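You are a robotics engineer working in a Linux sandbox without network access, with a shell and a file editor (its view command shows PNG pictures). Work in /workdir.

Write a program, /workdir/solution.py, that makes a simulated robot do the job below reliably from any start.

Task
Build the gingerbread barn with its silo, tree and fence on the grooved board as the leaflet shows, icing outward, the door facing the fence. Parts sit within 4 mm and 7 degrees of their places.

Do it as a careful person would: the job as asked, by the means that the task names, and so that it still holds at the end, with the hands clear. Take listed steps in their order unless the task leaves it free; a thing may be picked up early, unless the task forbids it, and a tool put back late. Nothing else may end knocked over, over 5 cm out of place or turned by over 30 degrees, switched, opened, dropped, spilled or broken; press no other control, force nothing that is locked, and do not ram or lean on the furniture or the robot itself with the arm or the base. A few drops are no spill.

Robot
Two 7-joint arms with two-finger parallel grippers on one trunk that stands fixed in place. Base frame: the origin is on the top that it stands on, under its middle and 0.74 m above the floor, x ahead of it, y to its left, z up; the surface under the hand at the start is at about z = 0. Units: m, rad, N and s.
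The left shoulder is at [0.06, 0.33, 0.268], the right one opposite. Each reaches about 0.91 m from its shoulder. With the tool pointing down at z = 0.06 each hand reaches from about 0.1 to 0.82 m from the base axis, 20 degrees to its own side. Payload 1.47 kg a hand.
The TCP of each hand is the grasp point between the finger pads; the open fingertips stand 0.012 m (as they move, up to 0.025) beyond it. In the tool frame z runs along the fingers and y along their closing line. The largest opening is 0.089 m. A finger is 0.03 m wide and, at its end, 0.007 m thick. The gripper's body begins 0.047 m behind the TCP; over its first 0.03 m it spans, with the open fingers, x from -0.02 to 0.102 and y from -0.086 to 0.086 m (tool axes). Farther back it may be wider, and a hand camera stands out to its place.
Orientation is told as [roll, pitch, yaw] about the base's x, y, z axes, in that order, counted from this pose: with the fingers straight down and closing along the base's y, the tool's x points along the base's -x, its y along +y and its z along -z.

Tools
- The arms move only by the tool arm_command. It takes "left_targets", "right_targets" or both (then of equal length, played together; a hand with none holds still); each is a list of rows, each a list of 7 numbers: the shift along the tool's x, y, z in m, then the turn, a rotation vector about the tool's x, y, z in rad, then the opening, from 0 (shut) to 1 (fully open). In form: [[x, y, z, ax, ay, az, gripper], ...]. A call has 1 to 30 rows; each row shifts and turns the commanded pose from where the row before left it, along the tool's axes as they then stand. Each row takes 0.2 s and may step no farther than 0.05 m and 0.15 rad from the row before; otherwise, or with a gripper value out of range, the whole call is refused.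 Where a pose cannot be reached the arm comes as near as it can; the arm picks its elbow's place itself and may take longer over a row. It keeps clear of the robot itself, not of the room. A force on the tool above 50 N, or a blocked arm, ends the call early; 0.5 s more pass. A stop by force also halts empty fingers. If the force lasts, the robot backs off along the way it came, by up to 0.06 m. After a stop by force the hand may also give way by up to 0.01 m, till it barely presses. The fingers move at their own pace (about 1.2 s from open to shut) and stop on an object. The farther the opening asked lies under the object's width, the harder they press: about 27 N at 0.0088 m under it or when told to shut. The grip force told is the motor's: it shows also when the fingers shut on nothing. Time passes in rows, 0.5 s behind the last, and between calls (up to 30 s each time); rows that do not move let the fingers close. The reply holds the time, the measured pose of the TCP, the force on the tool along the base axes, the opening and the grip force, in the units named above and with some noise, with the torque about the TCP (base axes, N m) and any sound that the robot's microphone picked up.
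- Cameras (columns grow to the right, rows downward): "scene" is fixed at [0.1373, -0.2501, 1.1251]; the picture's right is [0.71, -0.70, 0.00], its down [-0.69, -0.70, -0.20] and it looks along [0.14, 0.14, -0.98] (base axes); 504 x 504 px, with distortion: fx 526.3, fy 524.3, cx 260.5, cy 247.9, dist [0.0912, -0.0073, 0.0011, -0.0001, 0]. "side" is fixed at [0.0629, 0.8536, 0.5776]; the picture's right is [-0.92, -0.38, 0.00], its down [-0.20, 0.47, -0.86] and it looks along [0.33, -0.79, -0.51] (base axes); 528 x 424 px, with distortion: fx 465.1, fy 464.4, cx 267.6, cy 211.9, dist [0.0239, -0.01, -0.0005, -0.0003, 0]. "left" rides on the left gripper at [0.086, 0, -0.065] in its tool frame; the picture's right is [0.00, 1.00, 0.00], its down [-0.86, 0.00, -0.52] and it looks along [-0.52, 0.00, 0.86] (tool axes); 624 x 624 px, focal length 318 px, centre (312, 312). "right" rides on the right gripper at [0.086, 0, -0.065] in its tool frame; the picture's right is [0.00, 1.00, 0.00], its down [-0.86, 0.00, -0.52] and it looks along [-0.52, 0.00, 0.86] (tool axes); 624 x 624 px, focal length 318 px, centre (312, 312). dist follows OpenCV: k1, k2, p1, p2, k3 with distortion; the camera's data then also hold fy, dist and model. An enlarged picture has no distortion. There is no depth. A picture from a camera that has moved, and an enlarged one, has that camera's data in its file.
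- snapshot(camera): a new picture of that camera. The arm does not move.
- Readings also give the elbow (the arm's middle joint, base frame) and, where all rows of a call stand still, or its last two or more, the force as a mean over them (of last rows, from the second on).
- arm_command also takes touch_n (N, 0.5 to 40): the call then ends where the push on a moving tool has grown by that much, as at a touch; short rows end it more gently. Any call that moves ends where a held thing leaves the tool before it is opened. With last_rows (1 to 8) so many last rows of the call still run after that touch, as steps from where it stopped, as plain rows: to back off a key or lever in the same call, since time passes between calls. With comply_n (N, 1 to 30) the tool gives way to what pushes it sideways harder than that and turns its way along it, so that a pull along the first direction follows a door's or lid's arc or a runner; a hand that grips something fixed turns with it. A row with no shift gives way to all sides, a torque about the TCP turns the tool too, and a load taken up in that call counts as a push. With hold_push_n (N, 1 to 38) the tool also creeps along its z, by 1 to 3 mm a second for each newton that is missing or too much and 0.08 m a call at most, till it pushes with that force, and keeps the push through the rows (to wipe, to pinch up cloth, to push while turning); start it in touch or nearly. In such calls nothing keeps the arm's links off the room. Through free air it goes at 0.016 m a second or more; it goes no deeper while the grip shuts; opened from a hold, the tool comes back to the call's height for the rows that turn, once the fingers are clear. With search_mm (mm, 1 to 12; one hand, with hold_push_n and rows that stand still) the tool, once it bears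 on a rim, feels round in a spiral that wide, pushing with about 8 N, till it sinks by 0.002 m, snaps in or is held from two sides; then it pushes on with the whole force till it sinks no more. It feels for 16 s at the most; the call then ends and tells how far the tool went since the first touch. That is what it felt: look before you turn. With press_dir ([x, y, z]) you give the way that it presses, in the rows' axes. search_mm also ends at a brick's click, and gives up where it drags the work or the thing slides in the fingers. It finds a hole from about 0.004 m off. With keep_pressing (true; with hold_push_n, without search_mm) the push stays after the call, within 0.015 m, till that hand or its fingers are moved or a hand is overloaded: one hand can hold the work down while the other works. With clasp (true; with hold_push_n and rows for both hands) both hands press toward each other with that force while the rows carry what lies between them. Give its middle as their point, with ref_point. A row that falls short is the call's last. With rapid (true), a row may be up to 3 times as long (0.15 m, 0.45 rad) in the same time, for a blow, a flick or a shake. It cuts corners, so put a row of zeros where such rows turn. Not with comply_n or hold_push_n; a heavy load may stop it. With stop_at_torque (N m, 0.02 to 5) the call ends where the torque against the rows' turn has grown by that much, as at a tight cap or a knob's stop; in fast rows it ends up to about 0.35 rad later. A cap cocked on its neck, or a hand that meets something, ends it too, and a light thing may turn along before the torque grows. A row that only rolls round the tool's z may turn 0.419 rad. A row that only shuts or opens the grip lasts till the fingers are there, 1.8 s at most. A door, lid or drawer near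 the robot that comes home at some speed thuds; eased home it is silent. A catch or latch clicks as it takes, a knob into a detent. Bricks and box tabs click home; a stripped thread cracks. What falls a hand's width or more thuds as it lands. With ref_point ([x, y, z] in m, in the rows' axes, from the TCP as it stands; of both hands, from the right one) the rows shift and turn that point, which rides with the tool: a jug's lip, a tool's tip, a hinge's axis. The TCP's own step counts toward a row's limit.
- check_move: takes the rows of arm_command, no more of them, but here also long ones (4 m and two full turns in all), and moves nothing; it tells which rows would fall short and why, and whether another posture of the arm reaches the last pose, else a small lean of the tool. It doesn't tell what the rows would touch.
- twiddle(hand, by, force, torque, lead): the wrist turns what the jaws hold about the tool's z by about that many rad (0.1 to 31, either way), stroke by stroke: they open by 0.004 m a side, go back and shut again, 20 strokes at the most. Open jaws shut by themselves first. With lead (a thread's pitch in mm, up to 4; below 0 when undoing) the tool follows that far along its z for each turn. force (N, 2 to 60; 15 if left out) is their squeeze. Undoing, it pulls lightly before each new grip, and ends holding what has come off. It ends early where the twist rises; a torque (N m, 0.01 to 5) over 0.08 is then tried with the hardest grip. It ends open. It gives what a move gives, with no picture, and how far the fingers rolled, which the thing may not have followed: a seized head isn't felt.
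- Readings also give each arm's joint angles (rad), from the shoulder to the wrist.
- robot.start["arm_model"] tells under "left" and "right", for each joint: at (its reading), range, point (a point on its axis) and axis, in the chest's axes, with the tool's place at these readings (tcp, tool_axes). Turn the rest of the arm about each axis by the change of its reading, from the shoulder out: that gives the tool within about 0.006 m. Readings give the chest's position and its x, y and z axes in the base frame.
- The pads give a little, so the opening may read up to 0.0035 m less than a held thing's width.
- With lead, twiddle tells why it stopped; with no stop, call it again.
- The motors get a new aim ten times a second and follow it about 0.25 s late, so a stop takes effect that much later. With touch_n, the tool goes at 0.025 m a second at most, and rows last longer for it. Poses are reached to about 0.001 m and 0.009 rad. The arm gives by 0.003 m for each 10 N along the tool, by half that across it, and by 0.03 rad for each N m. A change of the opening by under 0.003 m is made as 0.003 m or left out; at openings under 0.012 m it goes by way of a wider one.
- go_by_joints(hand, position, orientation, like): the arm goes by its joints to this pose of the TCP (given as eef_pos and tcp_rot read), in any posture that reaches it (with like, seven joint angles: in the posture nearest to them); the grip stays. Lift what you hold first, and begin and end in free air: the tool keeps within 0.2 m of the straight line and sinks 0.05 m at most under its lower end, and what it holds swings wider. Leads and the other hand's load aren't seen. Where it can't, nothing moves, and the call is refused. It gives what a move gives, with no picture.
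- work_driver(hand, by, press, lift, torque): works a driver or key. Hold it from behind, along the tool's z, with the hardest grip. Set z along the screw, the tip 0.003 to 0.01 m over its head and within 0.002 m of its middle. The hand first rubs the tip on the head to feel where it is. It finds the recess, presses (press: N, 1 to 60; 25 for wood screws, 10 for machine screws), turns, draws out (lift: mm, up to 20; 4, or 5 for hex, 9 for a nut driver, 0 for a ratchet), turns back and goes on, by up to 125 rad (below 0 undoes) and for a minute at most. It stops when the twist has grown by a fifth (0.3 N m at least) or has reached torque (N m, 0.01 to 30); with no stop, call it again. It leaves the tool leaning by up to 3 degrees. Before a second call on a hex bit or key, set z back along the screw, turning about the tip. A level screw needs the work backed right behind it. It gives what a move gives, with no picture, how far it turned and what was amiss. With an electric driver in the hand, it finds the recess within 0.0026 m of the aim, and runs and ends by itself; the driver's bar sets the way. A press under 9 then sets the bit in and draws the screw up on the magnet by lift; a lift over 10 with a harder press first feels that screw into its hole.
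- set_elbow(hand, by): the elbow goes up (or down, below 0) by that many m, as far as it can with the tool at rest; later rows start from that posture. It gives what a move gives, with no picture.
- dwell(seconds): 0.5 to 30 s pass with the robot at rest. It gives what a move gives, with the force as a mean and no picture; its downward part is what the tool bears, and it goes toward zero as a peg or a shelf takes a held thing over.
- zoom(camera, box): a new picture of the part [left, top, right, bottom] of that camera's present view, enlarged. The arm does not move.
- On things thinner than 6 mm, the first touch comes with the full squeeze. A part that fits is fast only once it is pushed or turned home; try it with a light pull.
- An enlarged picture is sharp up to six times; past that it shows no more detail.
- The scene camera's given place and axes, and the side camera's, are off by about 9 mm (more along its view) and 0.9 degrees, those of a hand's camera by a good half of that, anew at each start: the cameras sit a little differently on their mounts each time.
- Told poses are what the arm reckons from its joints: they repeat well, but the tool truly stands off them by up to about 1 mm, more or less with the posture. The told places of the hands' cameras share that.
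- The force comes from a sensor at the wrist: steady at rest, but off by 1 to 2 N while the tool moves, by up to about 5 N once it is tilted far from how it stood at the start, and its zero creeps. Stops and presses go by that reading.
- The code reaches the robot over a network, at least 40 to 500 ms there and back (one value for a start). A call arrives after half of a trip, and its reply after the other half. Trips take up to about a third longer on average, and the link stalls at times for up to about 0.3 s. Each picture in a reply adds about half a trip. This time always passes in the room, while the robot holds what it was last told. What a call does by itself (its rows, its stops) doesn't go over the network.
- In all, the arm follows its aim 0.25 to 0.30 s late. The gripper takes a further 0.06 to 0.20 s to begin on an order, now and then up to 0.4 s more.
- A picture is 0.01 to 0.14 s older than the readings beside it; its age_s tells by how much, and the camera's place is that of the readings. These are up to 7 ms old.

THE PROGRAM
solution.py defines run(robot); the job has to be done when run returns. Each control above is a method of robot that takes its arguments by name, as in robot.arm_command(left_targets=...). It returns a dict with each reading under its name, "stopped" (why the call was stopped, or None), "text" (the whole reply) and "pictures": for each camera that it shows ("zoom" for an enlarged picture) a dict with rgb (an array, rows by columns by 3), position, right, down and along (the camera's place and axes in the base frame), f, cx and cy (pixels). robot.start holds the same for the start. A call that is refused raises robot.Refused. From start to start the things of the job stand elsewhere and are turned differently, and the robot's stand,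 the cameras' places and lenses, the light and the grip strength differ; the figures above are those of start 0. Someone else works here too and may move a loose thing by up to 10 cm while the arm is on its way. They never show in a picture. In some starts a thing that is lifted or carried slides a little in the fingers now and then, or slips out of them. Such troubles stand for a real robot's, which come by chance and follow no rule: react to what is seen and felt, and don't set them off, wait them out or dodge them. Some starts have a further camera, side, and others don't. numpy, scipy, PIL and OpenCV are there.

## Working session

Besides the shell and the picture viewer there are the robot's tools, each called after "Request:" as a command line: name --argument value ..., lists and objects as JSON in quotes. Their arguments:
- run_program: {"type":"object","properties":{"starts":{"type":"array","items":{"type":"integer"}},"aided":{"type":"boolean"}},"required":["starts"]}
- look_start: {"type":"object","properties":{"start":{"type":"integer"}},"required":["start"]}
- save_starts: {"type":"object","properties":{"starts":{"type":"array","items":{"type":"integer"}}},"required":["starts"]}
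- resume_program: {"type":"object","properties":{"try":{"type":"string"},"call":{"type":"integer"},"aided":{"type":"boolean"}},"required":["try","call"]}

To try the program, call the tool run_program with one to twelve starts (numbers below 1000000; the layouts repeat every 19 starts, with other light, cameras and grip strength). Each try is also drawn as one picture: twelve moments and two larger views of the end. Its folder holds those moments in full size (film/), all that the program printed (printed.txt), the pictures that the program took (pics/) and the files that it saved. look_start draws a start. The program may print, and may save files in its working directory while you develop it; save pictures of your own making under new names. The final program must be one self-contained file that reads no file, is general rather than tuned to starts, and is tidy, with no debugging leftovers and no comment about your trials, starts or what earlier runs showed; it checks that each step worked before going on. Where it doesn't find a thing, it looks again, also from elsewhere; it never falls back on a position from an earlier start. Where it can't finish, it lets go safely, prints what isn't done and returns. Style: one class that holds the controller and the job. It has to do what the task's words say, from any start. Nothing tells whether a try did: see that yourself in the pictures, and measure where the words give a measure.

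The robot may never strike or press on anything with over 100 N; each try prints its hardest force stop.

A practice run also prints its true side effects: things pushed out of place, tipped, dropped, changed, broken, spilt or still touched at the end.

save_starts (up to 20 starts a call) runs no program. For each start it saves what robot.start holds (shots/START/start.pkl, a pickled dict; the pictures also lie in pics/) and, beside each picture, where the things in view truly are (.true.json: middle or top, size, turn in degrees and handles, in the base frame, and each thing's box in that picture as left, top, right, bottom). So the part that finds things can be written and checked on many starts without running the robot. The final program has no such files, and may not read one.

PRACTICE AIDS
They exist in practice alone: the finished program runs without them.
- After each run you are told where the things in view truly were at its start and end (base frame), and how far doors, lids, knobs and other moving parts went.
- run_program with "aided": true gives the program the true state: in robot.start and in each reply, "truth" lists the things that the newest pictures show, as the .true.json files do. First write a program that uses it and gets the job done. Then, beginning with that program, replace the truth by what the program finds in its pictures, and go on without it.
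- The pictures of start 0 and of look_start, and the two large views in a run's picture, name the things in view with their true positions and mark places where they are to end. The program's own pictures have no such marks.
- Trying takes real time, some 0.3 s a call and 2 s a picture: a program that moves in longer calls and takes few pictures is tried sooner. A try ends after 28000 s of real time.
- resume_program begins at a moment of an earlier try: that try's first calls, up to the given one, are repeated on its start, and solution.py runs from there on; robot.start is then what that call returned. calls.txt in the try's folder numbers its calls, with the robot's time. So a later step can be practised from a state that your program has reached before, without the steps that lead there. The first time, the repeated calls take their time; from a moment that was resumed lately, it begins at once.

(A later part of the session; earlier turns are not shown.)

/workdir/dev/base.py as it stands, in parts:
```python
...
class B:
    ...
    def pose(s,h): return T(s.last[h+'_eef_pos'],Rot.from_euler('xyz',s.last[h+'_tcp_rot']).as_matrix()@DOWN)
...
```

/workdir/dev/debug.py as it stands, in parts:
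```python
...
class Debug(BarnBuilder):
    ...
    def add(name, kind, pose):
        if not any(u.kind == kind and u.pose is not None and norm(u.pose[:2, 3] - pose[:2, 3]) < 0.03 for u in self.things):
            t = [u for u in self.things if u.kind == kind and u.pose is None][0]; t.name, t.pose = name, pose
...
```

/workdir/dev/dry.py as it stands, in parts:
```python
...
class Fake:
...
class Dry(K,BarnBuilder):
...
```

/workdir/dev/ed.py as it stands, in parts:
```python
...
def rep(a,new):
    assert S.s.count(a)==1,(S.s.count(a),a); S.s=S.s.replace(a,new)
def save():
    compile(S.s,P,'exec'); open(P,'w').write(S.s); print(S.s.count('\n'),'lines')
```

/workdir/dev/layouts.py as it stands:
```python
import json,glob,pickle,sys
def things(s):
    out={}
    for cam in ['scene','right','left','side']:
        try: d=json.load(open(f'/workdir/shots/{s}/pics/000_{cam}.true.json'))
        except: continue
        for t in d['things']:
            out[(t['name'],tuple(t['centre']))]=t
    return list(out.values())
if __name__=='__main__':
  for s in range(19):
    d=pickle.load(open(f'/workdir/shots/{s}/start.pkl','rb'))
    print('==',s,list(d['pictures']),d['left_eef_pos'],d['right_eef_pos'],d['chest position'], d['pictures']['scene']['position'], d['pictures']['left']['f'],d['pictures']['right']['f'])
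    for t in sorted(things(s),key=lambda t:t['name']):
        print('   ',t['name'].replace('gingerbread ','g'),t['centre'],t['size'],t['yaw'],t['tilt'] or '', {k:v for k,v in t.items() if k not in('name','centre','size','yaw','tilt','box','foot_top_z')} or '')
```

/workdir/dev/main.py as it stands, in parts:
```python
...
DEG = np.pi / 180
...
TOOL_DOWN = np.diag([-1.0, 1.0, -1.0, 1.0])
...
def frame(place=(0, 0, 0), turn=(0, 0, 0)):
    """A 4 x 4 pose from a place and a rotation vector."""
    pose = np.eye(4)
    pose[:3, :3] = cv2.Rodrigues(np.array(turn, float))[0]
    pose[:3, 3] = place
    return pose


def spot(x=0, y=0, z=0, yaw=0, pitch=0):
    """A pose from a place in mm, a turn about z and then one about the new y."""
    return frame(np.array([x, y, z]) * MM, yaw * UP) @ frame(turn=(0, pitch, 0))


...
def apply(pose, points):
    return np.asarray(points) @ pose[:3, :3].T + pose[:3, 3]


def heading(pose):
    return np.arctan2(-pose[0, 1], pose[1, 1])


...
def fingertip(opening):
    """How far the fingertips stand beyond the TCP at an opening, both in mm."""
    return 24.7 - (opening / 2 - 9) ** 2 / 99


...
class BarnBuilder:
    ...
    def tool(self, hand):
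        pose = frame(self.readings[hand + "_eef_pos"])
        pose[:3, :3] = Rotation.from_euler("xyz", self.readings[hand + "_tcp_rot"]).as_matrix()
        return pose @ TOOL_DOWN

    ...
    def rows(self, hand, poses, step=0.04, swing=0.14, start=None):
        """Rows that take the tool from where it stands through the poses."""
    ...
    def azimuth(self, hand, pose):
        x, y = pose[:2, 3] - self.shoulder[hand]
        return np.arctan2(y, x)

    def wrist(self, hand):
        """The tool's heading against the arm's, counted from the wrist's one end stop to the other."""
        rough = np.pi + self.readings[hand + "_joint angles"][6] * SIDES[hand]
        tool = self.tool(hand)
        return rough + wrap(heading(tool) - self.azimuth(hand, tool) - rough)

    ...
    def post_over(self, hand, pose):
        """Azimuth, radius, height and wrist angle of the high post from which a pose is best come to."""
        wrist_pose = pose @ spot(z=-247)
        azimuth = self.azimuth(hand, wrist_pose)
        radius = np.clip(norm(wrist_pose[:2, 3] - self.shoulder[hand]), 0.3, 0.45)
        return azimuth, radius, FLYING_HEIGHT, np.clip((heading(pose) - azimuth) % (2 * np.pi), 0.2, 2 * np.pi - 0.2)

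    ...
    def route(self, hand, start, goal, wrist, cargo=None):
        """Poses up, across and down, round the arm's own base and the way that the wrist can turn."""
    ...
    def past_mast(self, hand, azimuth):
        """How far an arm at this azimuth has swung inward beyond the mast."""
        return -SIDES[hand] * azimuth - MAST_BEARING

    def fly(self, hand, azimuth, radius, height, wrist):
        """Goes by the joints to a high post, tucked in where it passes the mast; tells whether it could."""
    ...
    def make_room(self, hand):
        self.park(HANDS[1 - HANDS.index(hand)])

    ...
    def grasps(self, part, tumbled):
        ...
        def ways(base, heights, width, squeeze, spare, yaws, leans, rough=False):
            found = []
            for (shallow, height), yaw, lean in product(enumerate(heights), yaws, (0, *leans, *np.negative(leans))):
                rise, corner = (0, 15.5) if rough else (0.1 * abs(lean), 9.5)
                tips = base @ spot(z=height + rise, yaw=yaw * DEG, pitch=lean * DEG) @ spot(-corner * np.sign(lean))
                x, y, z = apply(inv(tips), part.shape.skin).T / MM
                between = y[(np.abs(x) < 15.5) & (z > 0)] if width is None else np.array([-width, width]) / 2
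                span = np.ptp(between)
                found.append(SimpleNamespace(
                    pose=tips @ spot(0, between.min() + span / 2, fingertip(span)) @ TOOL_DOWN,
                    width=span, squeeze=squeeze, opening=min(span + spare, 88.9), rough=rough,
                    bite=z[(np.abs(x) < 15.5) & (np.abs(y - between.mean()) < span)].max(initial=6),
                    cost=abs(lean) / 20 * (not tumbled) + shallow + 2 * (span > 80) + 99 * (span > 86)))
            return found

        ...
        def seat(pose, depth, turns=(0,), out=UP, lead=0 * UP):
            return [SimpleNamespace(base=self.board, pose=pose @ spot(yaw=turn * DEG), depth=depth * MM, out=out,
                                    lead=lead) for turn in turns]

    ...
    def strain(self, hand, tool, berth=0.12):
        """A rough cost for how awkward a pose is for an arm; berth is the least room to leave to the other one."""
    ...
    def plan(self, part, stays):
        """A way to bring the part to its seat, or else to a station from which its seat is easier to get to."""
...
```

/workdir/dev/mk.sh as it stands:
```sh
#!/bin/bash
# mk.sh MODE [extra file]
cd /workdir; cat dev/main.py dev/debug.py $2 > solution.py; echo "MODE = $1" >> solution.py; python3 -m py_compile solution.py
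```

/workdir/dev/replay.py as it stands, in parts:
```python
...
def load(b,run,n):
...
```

```bash
cd /workdir && cat > /tmp/l2.py <<'E'
import sys
fs=sys.argv[1:]; sys.argv=sys.argv[:1]
import os; fs=[os.path.abspath(f) for f in fs]
exec(open('/workdir/dev/dry.py').read().split("for n in map(int")[0])
for f in fs:
    b=Dry(Fake(2)); b.out=[]; b.looks=0
    s=pickle.load(open(f,'rb')); s.pop('start'); s.pop('shapes'); b.__dict__.update(s)
    for t in b.things: t.shape=b.shapes[t.kind]
    part=[t for t in b.things if t.name=='silo'][0]
    print('silo',part.pose[:3,3],heading(part.pose)/DEG,'shoulder',b.shoulder)
    def choose(part,options):
        seen=set()
        for o in sorted(options,key=lambda o:o.cost):
            k=(o.hand,id(o.grasp))
            if k in seen: continue
            seen.add(k)
            w=apply(o.take,(0,0,-0.247)); 
            print(o.hand,'cost %.1f'%o.cost,'seat' if o.seat.base is b.board else 'stn','z',o.take[:3,2],'x',o.take[:3,0],'wrist r %.3f'%norm(w[:2]-b.shoulder[o.hand]),'past %.0f'%(b.past_mast(o.hand,b.azimuth(o.hand,o.take@spot(z=-247)))/DEG),'w',w)
        print('--')
    b.choose=choose
    b.plan(part,[part.pose])
E
python3 /tmp/l2.py runs/048_start78/state0465_silo.pkl runs/048_start78/state0592_silo.pkl
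```

```text
silo [-0.03 -0.27  0.  ] 97.75779237345151 shoulder {'left': array([0.06, 0.33]), 'right': array([ 0.06, -0.33])}
right cost 9.7 seat z [ 0.56  0.43 -0.71] x [0.56 0.43 0.71] wrist r 0.245 past -280 w [-0.18 -0.39  0.25]
right cost 9.7 seat z [ 0.56  0.43 -0.71] x [-0.56 -0.43 -0.71] wrist r 0.245 past -280 w [-0.18 -0.39  0.25]
--
right cost 14.0 stn z [ 0.56  0.43 -0.71] x [0.56 0.43 0.71] wrist r 0.245 past -280 w [-0.18 -0.39  0.25]
right cost 14.1 stn z [ 0.56  0.43 -0.71] x [-0.56 -0.43 -0.71] wrist r 0.245 past -280 w [-0.18 -0.39  0.25]
right cost 15.9 seat z [ 0.46 -0.19 -0.87] x [-0.8   0.33 -0.5 ] wrist r 0.236 past 40 w [-0.15 -0.22  0.29]
right cost 16.6 seat z [ 0.65 -0.27 -0.71] x [-0.65  0.27 -0.71] wrist r 0.293 past 41 w [-0.2  -0.2   0.25]
right cost 18.1 seat z [ 0.65 -0.27 -0.71] x [ 0.65 -0.27  0.71] wrist r 0.293 past 41 w [-0.2  -0.2   0.25]
--
silo [-0.03 -0.27  0.  ] 97.75779237345151 shoulder {'left': array([0.06, 0.33]), 'right': array([ 0.06, -0.33])}
right cost 9.7 seat z [ 0.56  0.43 -0.71] x [0.56 0.43 0.71] wrist r 0.245 past -280 w [-0.18 -0.39  0.25]
right cost 9.7 seat z [ 0.56  0.43 -0.71] x [-0.56 -0.43 -0.71] wrist r 0.245 past -280 w [-0.18 -0.39  0.25]
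--
right cost 14.0 stn z [ 0.56  0.43 -0.71] x [0.56 0.43 0.71] wrist r 0.245 past -280 w [-0.18 -0.39  0.25]
right cost 14.1 stn z [ 0.56  0.43 -0.71] x [-0.56 -0.43 -0.71] wrist r 0.245 past -280 w [-0.18 -0.39  0.25]
right cost 15.9 seat z [ 0.46 -0.19 -0.87] x [-0.8   0.33 -0.5 ] wrist r 0.236 past 40 w [-0.15 -0.22  0.29]
right cost 16.6 seat z [ 0.65 -0.27 -0.71] x [-0.65  0.27 -0.71] wrist r 0.293 past 41 w [-0.2  -0.2   0.25]
right cost 18.1 seat z [ 0.65 -0.27 -0.71] x [ 0.65 -0.27  0.71] wrist r 0.293 past 41 w [-0.2  -0.2   0.25]
--
```

```bash
cd /workdir && ls shots/2/pics; python3 -c "
from PIL import Image
import glob
fs=sorted(glob.glob('shots/2/pics/*scene.png')+glob.glob('shots/2/pics/*side.png'))+sorted(glob.glob('runs/048_start78/film/*'))[-3:-2]
ims=[Image.open(f).convert('RGB') for f in fs]
W=sum(i.width for i in ims);H=max(i.height for i in ims)
m=Image.new('RGB',(W,H));x=0
for i in ims: m.paste(i,(x,0));x+=i.width
m.save('/tmp/m.png');print(fs)"
```

```text
000_left.json
000_left.png
000_left.true.json
000_right.json
000_right.png
000_right.true.json
000_scene.json
000_scene.png
000_scene.true.json
000_side.json
000_side.png
000_side.true.json
['shots/2/pics/000_scene.png', 'shots/2/pics/000_side.png', 'runs/048_start78/film/09_1046s.png']
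```

View /tmp/m.png

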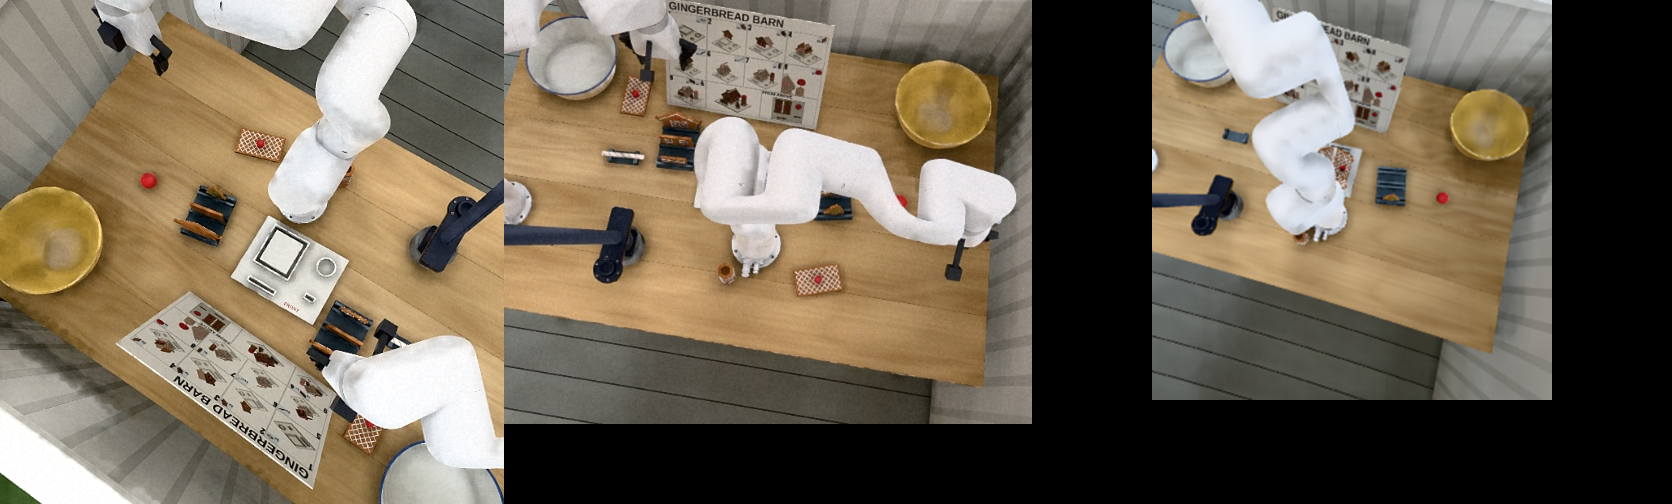

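```bash
cd /workdir && cat > dev/x_silo.py <<'E'
RESUME = "/workdir/runs/048_start78/state0465_silo.pkl"
class Probe(Resumed):
    def build(self):
        part = [t for t in self.things if t.name == "silo"][0]
        hand = "right"
        self.make_room(hand)
        p = part.pose[:3, 3]
        radial = np.arctan2(*(self.shoulder[hand] - p[:2])[::-1])
        for dyaw in (-15, 0, 15, 30):
            for flip in (0, 1):
                first = True
                for lean in (30, 45, 60):
                    row = []
                    for height, back in ((48, 0), (48, 7), (64, 0), (64, 7)):
                        yaw, l = radial + dyaw * DEG + flip * np.pi, -lean * (1 - 2 * flip)
                        tips = frame(p) @ spot(yaw=radial + dyaw * DEG) @ spot(-back) @ spot(z=height + 0.1 * lean, yaw=flip * np.pi, pitch=l * DEG) @ spot(-9.5 * np.sign(l))
                        take = tips @ spot(0, 0, fingertip(38)) @ TOOL_DOWN
                        if first: self.fly(hand, *self.post_over(hand, take)); first = False
                        there, _ = self.route(hand, self.tool(hand), take, self.wrist(hand))
                        r = self.robot.r.check_move(right_targets=self.rows(hand, there, 4, 4))["text"]
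                        import re
                        m = re.search(r"row (\d+): ([^;]*); short by ([\d.]+)", r)
                        row.append("ok" if "fall short" not in r else f"{m[1]}:{m[2][-8:]}:{m[3]}" if m else r[:60])
                    print(dyaw, flip, lean, "strain %.0f" % self.strain(hand, take), take[:3, 2], row)
E
dev/mk.sh Probe dev/x_silo.py
```

```text
(no output)
```

Request:
resume_program --try "048_start78" --call 465

```text
start 78: the program ran to its end; ended at 900 s after 109 calls; force stops 0; side effects: none; picture: runs/050_start78/film.png
truly, at the start (base frame, m): grooved cake board middle [0.228, -0.262, 0.01], turned 92.0 degrees; door gable middle [0.35, -0.072, 0.055], turned -87.0 degrees; window gable middle [0.275, -0.496, 0.055], turned -79.0 degrees; gingerbread wall middle [0.298, -0.075, 0.034], turned -87.0 degrees; gingerbread roof middle [0.428, 0.073, 0.012], turned -89.0 degrees; gingerbread wall middle [0.224, -0.506, 0.034], turned -79.0 degrees; gingerbread roof middle [-0.007, -0.501, 0.012], turned -162.0 degrees; peppermint stick middle [0.241, 0.062, 0.02], turned -177.0 degrees; gingerbread silo middle [-0.036, -0.274, 0.043], turned -50.0 degrees; candy dome middle [0.231, -0.684, 0.015], turned 15.0 degrees; gingerbread tree middle [0.172, -0.516, 0.044], turned -79.0 degrees; gingerbread fence middle [0.246, -0.077, 0.025], turned -87.0 degrees; gingerbread leaflet middle [0.508, -0.23, 0.133], turned -91.0 degrees; biscuit rest middle [0.298, -0.075, 0.009], turned -87.0 degrees; candy rest middle [0.241, 0.062, 0.01], turned -87.0 degrees; enamel dough pan middle [0.485, 0.25, 0.038], turned -90.0 degrees
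truly, at the end (base frame, m): grooved cake board middle [0.228, -0.262, 0.01], turned 92.0 degrees; door gable middle [0.253, -0.299, 0.057], turned 92.0 degrees; window gable middle [0.159, -0.303, 0.057], turned -88.0 degrees; gingerbread wall middle [0.205, -0.259, 0.036], turned -178.0 degrees; gingerbread roof middle [0.205, -0.265, 0.092], turned -87.0 degrees; gingerbread wall middle [0.207, -0.343, 0.036], turned 2.0 degrees; gingerbread roof middle [0.208, -0.336, 0.092], turned -87.0 degrees; peppermint stick middle [0.205, -0.301, 0.113], turned 92.0 degrees; gingerbread silo middle [-0.036, -0.274, 0.043], turned -50.0 degrees; candy dome middle [0.231, -0.684, 0.015], turned 15.0 degrees; gingerbread tree middle [0.173, -0.516, 0.044], turned -79.0 degrees; gingerbread fence middle [0.245, -0.077, 0.025], turned -87.0 degrees
-15 0 30 strain 12 [ 0.34 -0.37 -0.87] ["10:t's body:0.008", 'ok', "10:t's body:0.009", 'ok']
-15 0 45 strain 12 [ 0.48 -0.52 -0.71] ['ok', 'ok', 'ok', 'ok']
-15 0 60 strain 100 [ 0.59 -0.63 -0.5 ] ['8:tretched:0.01', '8:tretched:0.013', 'ok', 'ok']
-15 1 30 strain 13 [ 0.34 -0.37 -0.87] ["10:t's body:0.02", "10:t's body:0.006", "10:t's body:0.015", "10:t's body:0.004"]
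-15 1 45 strain 13 [ 0.48 -0.52 -0.71] ["10:t's body:0.005", 'ok', "10:t's body:0.004", 'ok']
-15 1 60 strain 100 [ 0.59 -0.63 -0.5 ] ["5:t's body:0.001", "5:t's body:0.001", "6:t's body:0.045", "6:t's body:0.047"]
0 0 30 strain 12 [ 0.42 -0.26 -0.87] ["10:t's body:0.009", 'ok', "10:t's body:0.009", 'ok']
0 0 45 strain 12 [ 0.6  -0.37 -0.71] ['ok', 'ok', 'ok', 'ok']
0 0 60 strain 13 [ 0.73 -0.46 -0.5 ] ['ok', 'ok', 'ok', 'ok']
0 1 30 strain 13 [ 0.42 -0.26 -0.87] ["10:t's body:0.011", 'ok', "10:t's body:0.01", 'ok']
0 1 45 strain 13 [ 0.6  -0.37 -0.71] ['ok', 'ok', 'ok', 'ok']
0 1 60 strain 14 [ 0.73 -0.46 -0.5 ] ['ok', 'ok', 'ok', 'ok']
15 0 30 strain 12 [ 0.48 -0.15 -0.87] ["10:t's body:0.016", 'ok', "10:t's body:0.016", 'ok']
15 0 45 strain 12 [ 0.68 -0.21 -0.71] ["10:t's body:0.006", 'ok', "10:t's body:0.006", 'ok']
15 0 60 strain 13 [ 0.83 -0.25 -0.5 ] ['ok', 'ok', 'ok', 'ok']
15 1 30 strain 13 [ 0.48 -0.15 -0.87] ["10:t's body:0.017", "10:t's body:0.003", "10:t's body:0.015", 'ok']
15 1 45 strain 13 [ 0.68 -0.21 -0.71] ["10:t's body:0.006", 'ok', "10:t's body:0.005", 'ok']
15 1 60 strain 14 [ 0.83 -0.25 -0.5 ] ['ok', 'ok', 'ok', 'ok']
30 0 30 strain 12 [ 0.5  -0.02 -0.87] ["10:t's body:0.022", "10:t's body:0.008", "10:t's body:0.019", "10:t's body:0.007"]
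30 0 45 strain 12 [ 0.71 -0.02 -0.71] ["10:t's body:0.01", 'ok', "10:t's body:0.01", 'ok']
30 0 60 strain 100 [ 0.87 -0.03 -0.5 ] ['ok', 'ok', 'ok', 'ok']
30 1 30 strain 13 [ 0.5  -0.02 -0.87] ["10:t's body:0.022", "10:t's body:0.008", "10:t's body:0.017", "10:t's body:0.007"]
30 1 45 strain 12 [ 0.71 -0.02 -0.71] ["10:t's body:0.01", 'ok', "10:t's body:0.009", 'ok']
30 1 60 strain 100 [ 0.87 -0.03 -0.5 ] ['ok', 'ok', 'ok', 'ok']
seated 7 hops 0 slides []
```

```bash
cd /workdir && cat dev/ed.py; awk '/plan door gable/{exit} /^ *\[1[1-9][0-9]/{f=1} f' runs/048_start78/log.txt | sed 's/  */ /g' | grep -E "check_move|plan|lowered" | cut -c1-170
```

```text
"""Small helpers for editing dev/main.py."""
P='/workdir/dev/main.py'
class S: s=open(P).read()
def sub(a,b,new):
    i=S.s.index(a); j=S.s.index(b,i+1); S.s=S.s[:i]+new+S.s[j:]
def rep(a,new):
    assert S.s.count(a)==1,(S.s.count(a),a); S.s=S.s.replace(a,new)
def save():
    compile(S.s,P,'exec'); open(P,'w').write(S.s); print(S.s.count('\n'),'lines')
 [125 check_move] left hand would fall short: row 6, 7, 8, 9, 10, 11, 12, 13, 14, 15, 16, 17, 18, 19, 20, 21 (row 6: the arm would meet the other arm; short by 0.015 m an
 [126 check_move] left hand would fall short: row 6, 7, 8, 9, 10 (row 6: the arm would meet the other arm; short by 0.015 m and 0.017 rad; another posture of the arm reac
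 [128 check_move] left hand would fall short: row 6, 7, 8, 9, 10, 11, 12, 13, 14, 15, 16, 17, 18, 19, 20, 21 (row 6: the arm would meet the other arm; short by 0.02 m and
 [129 check_move] left hand would fall short: row 6, 7, 8, 9, 10 (row 6: the arm would meet the other arm; short by 0.02 m and 0.035 rad; another posture of the arm reach
 [131 check_move] left hand would fall short: row 6, 7, 8, 9, 10, 11, 12, 13, 14, 15, 16, 17, 18, 19, 20, 21 (row 6: the arm would meet the other arm; short by 0.016 m an
 [132 check_move] left hand would fall short: row 6, 7, 8, 9, 10 (row 6: the arm would meet the other arm; short by 0.016 m and 0.017 rad; another posture of the arm reac
 [134 check_move] left hand would fall short: row 6, 7, 8, 9, 10, 11, 12, 13, 14, 15, 16, 17, 18, 19, 20, 21 (row 6: the arm would meet the other arm; short by 0.01 m and
 [135 check_move] left hand would fall short: row 6, 7, 8, 9, 10 (row 6: the arm would meet the other arm; short by 0.01 m and 0.017 rad; another posture of the arm reach
 [137 check_move] left hand would fall short: row 6, 7, 8, 9, 10, 11, 12, 13, 14, 15, 16, 17, 18, 19, 20, 21 (row 6: the arm would meet the other arm; short by 0.014 m an
 [138 check_move] left hand would fall short: row 6, 7, 8, 9, 10 (row 6: the arm would meet the other arm; short by 0.014 m and 0.017 rad; another posture of the arm reac
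 [140 check_move] left hand would fall short: row 6, 7, 8, 9, 10, 11, 12, 13, 14, 15, 16, 17, 18, 19, 20, 21 (row 6: the arm would meet the other arm; short by 0.012 m an
 [141 check_move] left hand would fall short: row 6, 7, 8, 9, 10 (row 6: the arm would meet the other arm; short by 0.012 m and 0.017 rad; another posture of the arm reac
 [143 check_move] left hand would fall short: row 6, 7, 8, 9, 10, 11, 12, 13, 14, 15, 16, 17, 18, 19, 20, 21 (row 6: the arm would meet the other arm; short by 0.011 m an
 [144 check_move] left hand would fall short: row 6, 7, 8, 9, 10 (row 6: the arm would meet the other arm; short by 0.011 m and 0.017 rad; another posture of the arm reac
 [146 check_move] left hand would fall short: row 6, 7, 8, 9, 10, 11, 12, 13, 14, 15, 16, 17, 18, 19, 20, 21 (row 6: the arm would meet the other arm; short by 0.006 m an
 [147 check_move] left hand would fall short: row 6, 7, 8, 9, 10 (row 6: the arm would meet the other arm; short by 0.006 m and 0.017 rad; another posture of the arm reac
[152 t=271.8] plan window gable right 12 26.16 0
[174 t=310.5] lowered window gable 0 True -0.2438 [-0. -0. 0.] [-0.17 -0.5 -0.24]
[181 t=322.5] plan window gable right 0 22.84 50
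[208 t=371.6] lowered window gable 0 True 0.424 [0. 0. 0.] [-0.25 0.25 0.42]
 [221 check_move] left hand would fall short: row 19 (row 19: the arm would meet the other arm; short by 0.007 m and 0.087 rad; another posture of the arm reaches the las
 [224 check_move] left hand would fall short: row 19 (row 19: the arm would meet the other arm; short by 0.007 m and 0.087 rad; another posture of the arm reaches the las
```

```bash
cd /workdir && cat > /tmp/l3.py <<'E'
import sys
f,name=sys.argv[1:3]; sys.argv=sys.argv[:1]
import os; f=os.path.abspath(f)
exec(open('/workdir/dev/dry.py').read().split("for n in map(int")[0])
b=Dry(Fake(2)); b.out=[]; b.looks=0
s=pickle.load(open(f,'rb')); s.pop('start'); s.pop('shapes'); b.__dict__.update(s)
for t in b.things: t.shape=b.shapes[t.kind]
part=[t for t in b.things if t.name==name][0]
def choose(part,options):
    for o in sorted(options,key=lambda o:o.cost)[:28]:
        w=apply(o.put,(0,0,-0.247)); 
        print(o.hand,'cost %.1f'%o.cost,'seat' if o.seat.base is b.board else 'stn','g%d'%(id(o.grasp)%997),'take z',o.take[:3,2],'put',o.put[:3,3],o.put[:3,2],'wrist r %.3f'%norm(w[:2]-b.shoulder[o.hand]))
    print('--',len(options))
b.choose=choose
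b.plan(part,[part.pose])
E
python3 /tmp/l3.py runs/048_start78/state0117_window_gable.pkl "window gable"
```

```text
left cost 10.7 seat g601 take z [ 0.15 -0.75 -0.64] put [ 0.16 -0.27  0.09] [ 0.03 -0.76 -0.65] wrist r 0.421
left cost 12.1 seat g553 take z [ 0.17 -0.85 -0.5 ] put [ 0.16 -0.26  0.09] [ 0.03 -0.86 -0.51] wrist r 0.392
left cost 12.9 seat g967 take z [ 0.15 -0.75 -0.64] put [ 0.16 -0.29  0.09] [ 0.03 -0.76 -0.65] wrist r 0.442
left cost 13.3 seat g745 take z [ 0.15 -0.75 -0.64] put [ 0.16 -0.27  0.09] [ 0.03 -0.76 -0.65] wrist r 0.421
left cost 13.9 seat g572 take z [ 0.15 -0.75 -0.64] put [ 0.16 -0.29  0.1 ] [ 0.03 -0.76 -0.65] wrist r 0.443
-- 5
left cost 15.4 seat g701 take z [ 0.15 -0.75 -0.64] put [ 0.16 -0.29  0.09] [ 0.03 -0.76 -0.65] wrist r 0.442
left cost 16.4 seat g177 take z [ 0.15 -0.75 -0.64] put [ 0.16 -0.29  0.1 ] [ 0.03 -0.76 -0.65] wrist r 0.443
left cost 16.6 seat g697 take z [ 0.17 -0.85 -0.5 ] put [ 0.16 -0.26  0.09] [ 0.03 -0.86 -0.51] wrist r 0.392
right cost 26.2 stn g103 take z [-0.  0. -1.] put [ 0.28 -0.5   0.08] [-0.  0. -1.] wrist r 0.272
right cost 26.2 stn g186 take z [-0.  0. -1.] put [ 0.28 -0.5   0.08] [-0.  0. -1.] wrist r 0.272
right cost 27.2 stn g225 take z [-0.  0. -1.] put [ 0.28 -0.5   0.09] [-0.  0. -1.] wrist r 0.272
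right cost 27.2 stn g838 take z [-0.  0. -1.] put [ 0.28 -0.5   0.09] [-0.  0. -1.] wrist r 0.272
right cost 30.8 stn g790 take z [-0.07  0.34 -0.94] put [ 0.28 -0.5   0.08] [ 0.07 -0.33 -0.94] wrist r 0.216
right cost 30.8 stn g716 take z [-0.07  0.34 -0.94] put [ 0.28 -0.5   0.08] [ 0.07 -0.33 -0.94] wrist r 0.216
right cost 30.8 stn g210 take z [ 0.07 -0.33 -0.94] put [ 0.28 -0.49  0.08] [-0.07  0.34 -0.94] wrist r 0.339
right cost 30.8 stn g690 take z [ 0.07 -0.33 -0.94] put [ 0.28 -0.49  0.08] [-0.07  0.34 -0.94] wrist r 0.339
right cost 31.8 stn g886 take z [-0.07  0.34 -0.94] put [ 0.28 -0.5   0.1 ] [ 0.07 -0.33 -0.94] wrist r 0.216
right cost 31.8 stn g830 take z [-0.07  0.34 -0.94] put [ 0.28 -0.5   0.1 ] [ 0.07 -0.33 -0.94] wrist r 0.216
right cost 31.8 stn g273 take z [ 0.07 -0.33 -0.94] put [ 0.28 -0.49  0.1 ] [-0.07  0.34 -0.94] wrist r 0.339
right cost 31.8 stn g33 take z [ 0.07 -0.33 -0.94] put [ 0.28 -0.49  0.1 ] [-0.07  0.34 -0.94] wrist r 0.339
-- 15
```

```bash
cd /workdir && python3 - <<'E'
import sys; sys.path.insert(0,'dev')
from ed import *
rep("""                rise, corner = (0, 15.5) if rough else (0.1 * abs(lean), 9.5)
""","""                rise, corner = (0, 15.5) if rough else (0.1 * abs(lean), 9.5 * (tumbled or part.kind != "silo"))
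""")
save()
E
dev/mk.sh Debug; rm -rf runs/00*/pics runs/01*/pics runs/02*/pics
```

```text
1588 lines
```

Request:
run_program --starts '[97,116,79,83,66,67,68,69]' --aided false

```text
start 97: the program ran to its end; ended at 1493 s after 856 calls; force stops 0; side effects: none; picture: runs/051_start97/film.png
truly, at the start (base frame, m): grooved cake board middle [0.228, -0.262, 0.01], turned 92.0 degrees; door gable middle [0.35, -0.072, 0.055], turned -87.0 degrees; window gable middle [0.275, -0.496, 0.055], turned -79.0 degrees; gingerbread wall middle [0.298, -0.075, 0.034], turned -87.0 degrees; gingerbread roof middle [0.428, 0.073, 0.012], turned -89.0 degrees; gingerbread wall middle [0.224, -0.506, 0.034], turned -79.0 degrees; gingerbread roof middle [-0.007, -0.501, 0.012], turned -162.0 degrees; peppermint stick middle [0.241, 0.062, 0.02], turned -177.0 degrees; gingerbread silo middle [-0.036, -0.274, 0.043], turned -50.0 degrees; candy dome middle [0.231, -0.684, 0.015], turned 15.0 degrees; gingerbread tree middle [0.172, -0.516, 0.044], turned -79.0 degrees; gingerbread fence middle [0.246, -0.077, 0.025], turned -87.0 degrees; biscuit rest middle [0.224, -0.506, 0.009], turned -79.0 degrees; gingerbread leaflet middle [0.508, -0.23, 0.133], turned -91.0 degrees; mixing bowl middle [0.485, -0.75, 0.058], turned -90.0 degrees; biscuit rest middle [0.298, -0.075, 0.009], turned -87.0 degrees
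truly, at the end (base frame, m): grooved cake board middle [0.228, -0.262, 0.01], turned 92.0 degrees; door gable middle [0.253, -0.299, 0.057], turned 92.0 degrees; window gable middle [0.159, -0.302, 0.057], turned -87.0 degrees; gingerbread wall middle [0.204, -0.259, 0.036], turned -177.0 degrees; gingerbread roof middle [0.205, -0.265, 0.092], turned -88.0 degrees; gingerbread wall middle [0.208, -0.342, 0.036], turned 3.0 degrees; gingerbread roof middle [0.208, -0.336, 0.092], turned -88.0 degrees; peppermint stick middle [0.206, -0.301, 0.113], turned 92.0 degrees; gingerbread silo middle [0.18, -0.19, 0.051], turned -148.0 degrees; candy dome middle [0.179, -0.19, 0.102], turned 137.0 degrees; gingerbread tree middle [0.266, -0.184, 0.046], turned 92.0 degrees; gingerbread fence middle [0.302, -0.297, 0.027], turned -88.0 degrees
Setback: the fingers missed the roof.
Setback: the fingers do not get round the silo.
The barn is built.
seated 11 hops 27 slides []

start 116: the program ran to its end; ended at 1668 s after 1027 calls; force stops 0; side effects: none; picture: runs/051_start116/film.png
truly, at the start (base frame, m): grooved cake board middle [0.228, -0.262, 0.01], turned 92.0 degrees; door gable middle [0.35, -0.072, 0.055], turned -87.0 degrees; window gable middle [0.275, -0.496, 0.055], turned -79.0 degrees; gingerbread wall middle [0.298, -0.075, 0.034], turned -87.0 degrees; gingerbread roof middle [0.428, 0.073, 0.012], turned -89.0 degrees; gingerbread wall middle [0.224, -0.506, 0.034], turned -79.0 degrees; gingerbread roof middle [-0.007, -0.501, 0.012], turned -162.0 degrees; peppermint stick middle [0.241, 0.062, 0.02], turned -177.0 degrees; gingerbread silo middle [-0.036, -0.274, 0.043], turned -50.0 degrees; candy dome middle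 [0.231, -0.684, 0.015], turned 15.0 degrees; gingerbread tree middle [0.172, -0.516, 0.044], turned -79.0 degrees; gingerbread fence middle [0.246, -0.077, 0.025], turned -87.0 degrees; gingerbread leaflet middle [0.508, -0.23, 0.133], turned -91.0 degrees; biscuit rest middle [0.298, -0.075, 0.009], turned -87.0 degrees; candy rest middle [0.241, 0.062, 0.01], turned -87.0 degrees; enamel dough pan middle [0.485, 0.25, 0.038], turned -90.0 degrees
truly, at the end (base frame, m): grooved cake board middle [0.228, -0.262, 0.01], turned 92.0 degrees; door gable middle [0.256, -0.299, 0.057], turned 92.0 degrees; window gable middle [0.159, -0.303, 0.057], turned -87.0 degrees; gingerbread wall middle [0.204, -0.259, 0.036], turned -178.0 degrees; gingerbread roof middle [0.205, -0.265, 0.092], turned -88.0 degrees; gingerbread wall middle [0.207, -0.342, 0.036], turned 2.0 degrees; gingerbread roof middle [0.208, -0.336, 0.092], turned -87.0 degrees; peppermint stick middle [0.207, -0.301, 0.113], turned -87.0 degrees; gingerbread silo middle [0.179, -0.189, 0.051], turned -138.0 degrees; candy dome middle [0.179, -0.19, 0.102], turned 64.0 degrees; gingerbread tree middle [0.265, -0.184, 0.046], turned 92.0 degrees; gingerbread fence middle [0.302, -0.296, 0.027], turned -88.0 degrees
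The barn is built.
seated 11 hops 46 slides []

start 79: the program ran to its end; ended at 1698 s after 760 calls; force stops 0; side effects: none; picture: runs/051_start79/film.png
truly, at the start (base frame, m): grooved cake board middle [0.303, 0.131, 0.01], turned 171.0 degrees; door gable middle [0.295, 0.33, 0.055], turned -106.0 degrees; window gable middle [0.354, -0.079, 0.055], turned -89.0 degrees; gingerbread wall middle [0.245, 0.345, 0.034], turned -106.0 degrees; gingerbread roof middle [0.18, 0.495, 0.012], turned -68.0 degrees; gingerbread wall middle [0.302, -0.08, 0.034], turned -89.0 degrees; gingerbread roof middle [0.097, -0.185, 0.012], turned -128.0 degrees; peppermint stick middle [0.475, 0.401, 0.02], turned 170.0 degrees; gingerbread silo middle [0.103, 0.028, 0.043], turned -136.0 degrees; candy dome middle [0.439, -0.029, 0.015], turned 162.0 degrees; gingerbread tree middle [0.25, -0.081, 0.044], turned -89.0 degrees; gingerbread fence middle [0.195, 0.359, 0.025], turned -106.0 degrees; candy rest middle [0.475, 0.401, 0.01], turned -100.0 degrees; biscuit rest middle [0.245, 0.345, 0.009], turned -106.0 degrees; gingerbread leaflet middle [0.589, 0.08, 0.133], turned -92.0 degrees; enamel dough pan middle [0.585, 0.65, 0.038], turned -90.0 degrees
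truly, at the end (base frame, m): grooved cake board middle [0.303, 0.131, 0.01], turned 171.0 degrees; door gable middle [0.344, 0.149, 0.057], turned 172.0 degrees; window gable middle [0.33, 0.055, 0.057], turned -9.0 degrees; gingerbread wall middle [0.378, 0.095, 0.036], turned 81.0 degrees; gingerbread roof middle [0.302, 0.107, 0.092], turned 171.0 degrees; gingerbread wall middle [0.296, 0.109, 0.036], turned -99.0 degrees; gingerbread roof middle [0.372, 0.097, 0.092], turned -9.0 degrees; peppermint stick middle [0.337, 0.103, 0.113], turned 171.0 degrees; gingerbread silo middle [0.223, 0.096, 0.051], turned -154.0 degrees; candy dome middle [0.223, 0.095, 0.102], turned 176.0 degrees; gingerbread tree middle [0.233, 0.182, 0.046], turned -9.0 degrees; gingerbread fence middle [0.352, 0.196, 0.027], turned -9.0 degrees
Setback: the left hand did not arrive (stopped in row 5 (left hand): the held thing left the tool; the commanded pose is now the measured one).
The barn is built.
seated 11 hops 25 slides [('tree', '3'), ('wall', '17'), ('wall', '20'), ('wall', '8')]

start 83: the program ran to its end; ended at 889 s after 505 calls; force stops 0; side effects: none; picture: runs/051_start83/film.png
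truly, at the start (base frame, m): grooved cake board middle [0.249, 0.055, 0.01], turned 168.0 degrees; door gable middle [0.266, 0.289, 0.055], turned -69.0 degrees; window gable middle [0.37, -0.149, 0.055], turned -64.0 degrees; gingerbread wall middle [0.218, 0.271, 0.034], turned -69.0 degrees; gingerbread roof middle [0.278, 0.481, 0.012], turned -49.0 degrees; gingerbread wall middle [0.323, -0.171, 0.034], turned -64.0 degrees; gingerbread roof middle [0.214, -0.335, 0.012], turned -43.0 degrees; peppermint stick middle [0.403, 0.4, 0.02], turned 171.0 degrees; gingerbread silo middle [0.061, -0.171, 0.043], turned 149.0 degrees; candy dome middle [0.374, -0.299, 0.015], turned 4.0 degrees; gingerbread tree middle [0.276, -0.194, 0.044], turned -64.0 degrees; gingerbread fence middle [0.169, 0.253, 0.025], turned -69.0 degrees; biscuit rest middle [0.323, -0.171, 0.009], turned -64.0 degrees; gingerbread leaflet middle [0.628, 0.024, 0.133], turned -92.0 degrees; biscuit rest middle [0.218, 0.271, 0.009], turned -69.0 degrees; mixing bowl middle [0.585, -0.45, 0.058], turned -90.0 degrees
truly, at the end (base frame, m): grooved cake board middle [0.249, 0.055, 0.01], turned 168.0 degrees; door gable middle [0.291, 0.07, 0.057], turned 168.0 degrees; window gable middle [0.272, -0.023, 0.057], turned -12.0 degrees; gingerbread wall middle [0.322, 0.015, 0.036], turned 78.0 degrees; gingerbread roof middle [0.316, 0.016, 0.092], turned 168.0 degrees; gingerbread wall middle [0.24, 0.032, 0.036], turned -102.0 degrees; gingerbread roof middle [0.247, 0.031, 0.092], turned -12.0 degrees; peppermint stick middle [0.281, 0.022, 0.113], turned -12.0 degrees; gingerbread silo middle [0.167, 0.025, 0.051], turned -164.0 degrees; candy dome middle [0.167, 0.025, 0.102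], turned 82.0 degrees; gingerbread tree middle [0.182, 0.109, 0.046], turned -12.0 degrees; gingerbread fence middle [0.301, 0.117, 0.027], turned -12.0 degrees
The barn is built.
seated 11 hops 12 slides []

start 66: the program ran to its end; ended at 1867 s after 909 calls; force stops 0; side effects: none; picture: runs/051_start66/film.png
truly, at the start (base frame, m): grooved cake board middle [0.283, 0.128, 0.01], turned 10.0 degrees; door gable middle [0.271, 0.371, 0.055], turned -66.0 degrees; window gable middle [0.275, -0.067, 0.055], turned -86.0 degrees; gingerbread wall middle [0.223, 0.349, 0.034], turned -66.0 degrees; gingerbread roof middle [0.276, 0.597, 0.012], turned -73.0 degrees; gingerbread wall middle [0.223, -0.07, 0.034], turned -86.0 degrees; gingerbread roof middle [0.271, -0.294, 0.012], turned 117.0 degrees; peppermint stick middle [0.381, 0.439, 0.02], turned 157.0 degrees; gingerbread silo middle [0.5, -0.088, 0.043], turned 123.0 degrees; candy dome middle [0.506, -0.182, 0.015], turned 79.0 degrees; gingerbread tree middle [0.171, -0.074, 0.044], turned -86.0 degrees; gingerbread fence middle [0.176, 0.328, 0.025], turned -66.0 degrees; gingerbread leaflet middle [0.567, 0.247, 0.133], turned -94.0 degrees; mixing bowl middle [0.585, -0.35, 0.058], turned -90.0 degrees; biscuit rest middle [0.223, -0.07, 0.009], turned -86.0 degrees; candy rest middle [0.381, 0.439, 0.01], turned -113.0 degrees
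truly, at the end (base frame, m): grooved cake board middle [0.283, 0.128, 0.01], turned 10.0 degrees; door gable middle [0.249, 0.098, 0.057], turned 10.0 degrees; window gable middle [0.234, 0.191, 0.057], turned -170.0 degrees; gingerbread wall middle [0.223, 0.349, 0.034], turned -66.0 degrees; gingerbread roof middle [0.276, 0.597, 0.012], turned -73.0 degrees; gingerbread wall middle [0.2, 0.138, 0.036], turned -81.0 degrees; gingerbread roof middle [0.271, -0.294, 0.012], turned 117.0 degrees; peppermint stick middle [0.381, 0.439, 0.02], turned 157.0 degrees; gingerbread silo middle [0.5, -0.088, 0.043], turned 123.0 degrees; candy dome middle [0.506, -0.182, 0.015], turned 79.0 degrees; gingerbread tree middle [0.171, -0.074, 0.044], turned -86.0 degrees; gingerbread fence middle [0.176, 0.328, 0.025], turned -66.0 degrees
Setback: the icing of the wall does not show.
Setback: the icing of the wall does not show.
Setback: the icing of the wall does not show.
Setback: the icing of the wall does not show.
Setback: the icing of the wall does not show.
Setback: the icing of the wall does not show.
Setback: the icing of the wall does not show.
Setback: the icing of the wall does not show.
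Setback: the icing of the wall does not show.
Setback: the icing of the wall does not show.
Not done: wall, roof, roof, stick, silo, dome, fence, tree.
seated 3 hops 8 slides []

start 67: the program ran to its end; ended at 931 s after 542 calls; force stops 0; side effects: none; picture: runs/051_start67/film.png
truly, at the start (base frame, m): grooved cake board middle [0.405, 0.042, 0.01], turned -87.0 degrees; door gable middle [0.227, 0.181, 0.055], turned -68.0 degrees; window gable middle [0.233, -0.115, 0.055], turned -114.0 degrees; gingerbread wall middle [0.179, 0.161, 0.034], turned -68.0 degrees; gingerbread roof middle [0.273, 0.495, 0.012], turned -132.0 degrees; gingerbread wall middle [0.186, -0.094, 0.034], turned -114.0 degrees; gingerbread roof middle [0.326, -0.481, 0.012], turned 2.0 degrees; peppermint stick middle [0.394, 0.413, 0.02], turned -161.0 degrees; gingerbread silo middle [0.387, -0.253, 0.043], turned 123.0 degrees; candy dome middle [0.396, -0.173, 0.015], turned 44.0 degrees; gingerbread tree middle [0.138, -0.073, 0.044], turned -114.0 degrees; gingerbread fence middle [0.131, 0.142, 0.025], turned -68.0 degrees; gingerbread leaflet middle [0.629, 0.049, 0.133], turned -90.0 degrees; mixing bowl middle [0.585, -0.45, 0.058], turned -90.0 degrees; biscuit rest middle [0.179, 0.161, 0.009], turned -68.0 degrees; biscuit rest middle [0.186, -0.094, 0.009], turned -114.0 degrees
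truly, at the end (base frame, m): grooved cake board middle [0.405, 0.042, 0.01], turned -87.0 degrees; door gable middle [0.38, 0.079, 0.057], turned -87.0 degrees; window gable middle [0.474, 0.084, 0.057], turned 93.0 degrees; gingerbread wall middle [0.43, 0.04, 0.036], turned 4.0 degrees; gingerbread roof middle [0.425, 0.117, 0.092], turned 93.0 degrees; gingerbread wall middle [0.425, 0.123, 0.036], turned -177.0 degrees; gingerbread roof middle [0.428, 0.046, 0.092], turned 93.0 degrees; peppermint stick middle [0.427, 0.082, 0.113], turned 93.0 degrees; gingerbread silo middle [0.455, -0.029, 0.051], turned 142.0 degrees; candy dome middle [0.455, -0.029, 0.102], turned 55.0 degrees; gingerbread tree middle [0.369, -0.036, 0.046], turned -87.0 degrees; gingerbread fence middle [0.331, 0.076, 0.027], turned -86.0 degrees
The barn is built.
seated 11 hops 18 slides []

start 68: the program ran to its end; ended at 1402 s after 726 calls; force stops 0; side effects: none; picture: runs/051_start68/film.png
truly, at the start (base frame, m): grooved cake board middle [0.235, 0.149, 0.01], turned -81.0 degrees; door gable middle [0.296, 0.397, 0.055], turned -96.0 degrees; window gable middle [0.247, -0.115, 0.055], turned -112.0 degrees; gingerbread wall middle [0.244, 0.403, 0.034], turned -96.0 degrees; gingerbread roof middle [0.17, 0.579, 0.012], turned 138.0 degrees; gingerbread wall middle [0.199, -0.096, 0.034], turned -112.0 degrees; gingerbread roof middle [0.249, -0.252, 0.012], turned -54.0 degrees; peppermint stick middle [0.292, 0.548, 0.02], turned -154.0 degrees; gingerbread silo middle [0.405, 0.055, 0.043], turned -108.0 degrees; candy dome middle [0.36, -0.026, 0.015], turned 126.0 degrees; gingerbread tree middle [0.151, -0.076, 0.044], turned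 -112.0 degrees; gingerbread fence middle [0.192, 0.408, 0.025], turned -96.0 degrees; gingerbread leaflet middle [0.573, 0.186, 0.133], turned -88.0 degrees; candy rest middle [0.292, 0.548, 0.01], turned -64.0 degrees; biscuit rest middle [0.199, -0.096, 0.009], turned -112.0 degrees; mixing bowl middle [0.535, -0.35, 0.058], turned -90.0 degrees
truly, at the end (base frame, m): grooved cake board middle [0.235, 0.149, 0.01], turned -81.0 degrees; door gable middle [0.206, 0.183, 0.057], turned -81.0 degrees; window gable middle [0.299, 0.198, 0.057], turned 99.0 degrees; gingerbread wall middle [0.246, 0.231, 0.036], turned -171.0 degrees; gingerbread roof middle [0.258, 0.156, 0.092], turned 99.0 degrees; gingerbread wall middle [0.259, 0.149, 0.036], turned 9.0 degrees; gingerbread roof middle [0.246, 0.226, 0.092], turned -81.0 degrees; peppermint stick middle [0.254, 0.191, 0.113], turned -81.0 degrees; gingerbread silo middle [0.291, 0.083, 0.051], turned -93.0 degrees; candy dome middle [0.292, 0.083, 0.102], turned 121.0 degrees; gingerbread tree middle [0.207, 0.068, 0.046], turned -81.0 degrees; gingerbread fence middle [0.158, 0.175, 0.027], turned -81.0 degrees
Setback: the left hand did not arrive (stopped in row 4 (left hand): the held thing left the tool; the commanded pose is now the measured one).
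The barn is built.
seated 11 hops 24 slides [('door', '8'), ('roof', '3'), ('wall', '21'), ('wall', '4'), ('window', '5')]

start 69: the program ran to its end; ended at 856 s after 481 calls; force stops 0; side effects: none; picture: runs/051_start69/film.png
truly, at the start (base frame, m): grooved cake board middle [0.401, 0.165, 0.01], turned -96.0 degrees; door gable middle [0.421, 0.372, 0.055], turned -93.0 degrees; window gable middle [0.347, -0.071, 0.055], turned -81.0 degrees; gingerbread wall middle [0.369, 0.375, 0.034], turned -93.0 degrees; gingerbread roof middle [0.207, 0.144, 0.012], turned 41.0 degrees; gingerbread wall middle [0.295, -0.08, 0.034], turned -81.0 degrees; gingerbread roof middle [0.266, -0.259, 0.012], turned -172.0 degrees; peppermint stick middle [0.313, 0.518, 0.02], turned -156.0 degrees; gingerbread silo middle [0.422, -0.268, 0.043], turned 120.0 degrees; candy dome middle [0.432, -0.029, 0.015], turned -114.0 degrees; gingerbread tree middle [0.244, -0.089, 0.044], turned -81.0 degrees; gingerbread fence middle [0.317, 0.378, 0.025], turned -93.0 degrees; biscuit rest middle [0.295, -0.08, 0.009], turned -81.0 degrees; mixing bowl middle [0.585, -0.35, 0.058], turned -90.0 degrees; gingerbread leaflet middle [0.628, 0.203, 0.133], turned -92.0 degrees; biscuit rest middle [0.369, 0.375, 0.009], turned -93.0 degrees
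truly, at the end (base frame, m): grooved cake board middle [0.401, 0.165, 0.01], turned -96.0 degrees; door gable middle [0.383, 0.205, 0.057], turned -95.0 degrees; window gable middle [0.476, 0.195, 0.057], turned 84.0 degrees; gingerbread wall middle [0.425, 0.159, 0.036], turned -6.0 degrees; gingerbread roof middle [0.432, 0.235, 0.092], turned 84.0 degrees; gingerbread wall middle [0.434, 0.242, 0.036], turned 175.0 degrees; gingerbread roof middle [0.426, 0.165, 0.092], turned -96.0 degrees; peppermint stick middle [0.428, 0.2, 0.113], turned 84.0 degrees; gingerbread silo middle [0.439, 0.087, 0.051], turned 162.0 degrees; candy dome middle [0.44, 0.087, 0.102], turned -90.0 degrees; gingerbread tree middle [0.354, 0.093, 0.046], turned -96.0 degrees; gingerbread fence middle [0.333, 0.21, 0.027], turned 84.0 degrees
The barn is built.
seated 11 hops 15 slides []
```

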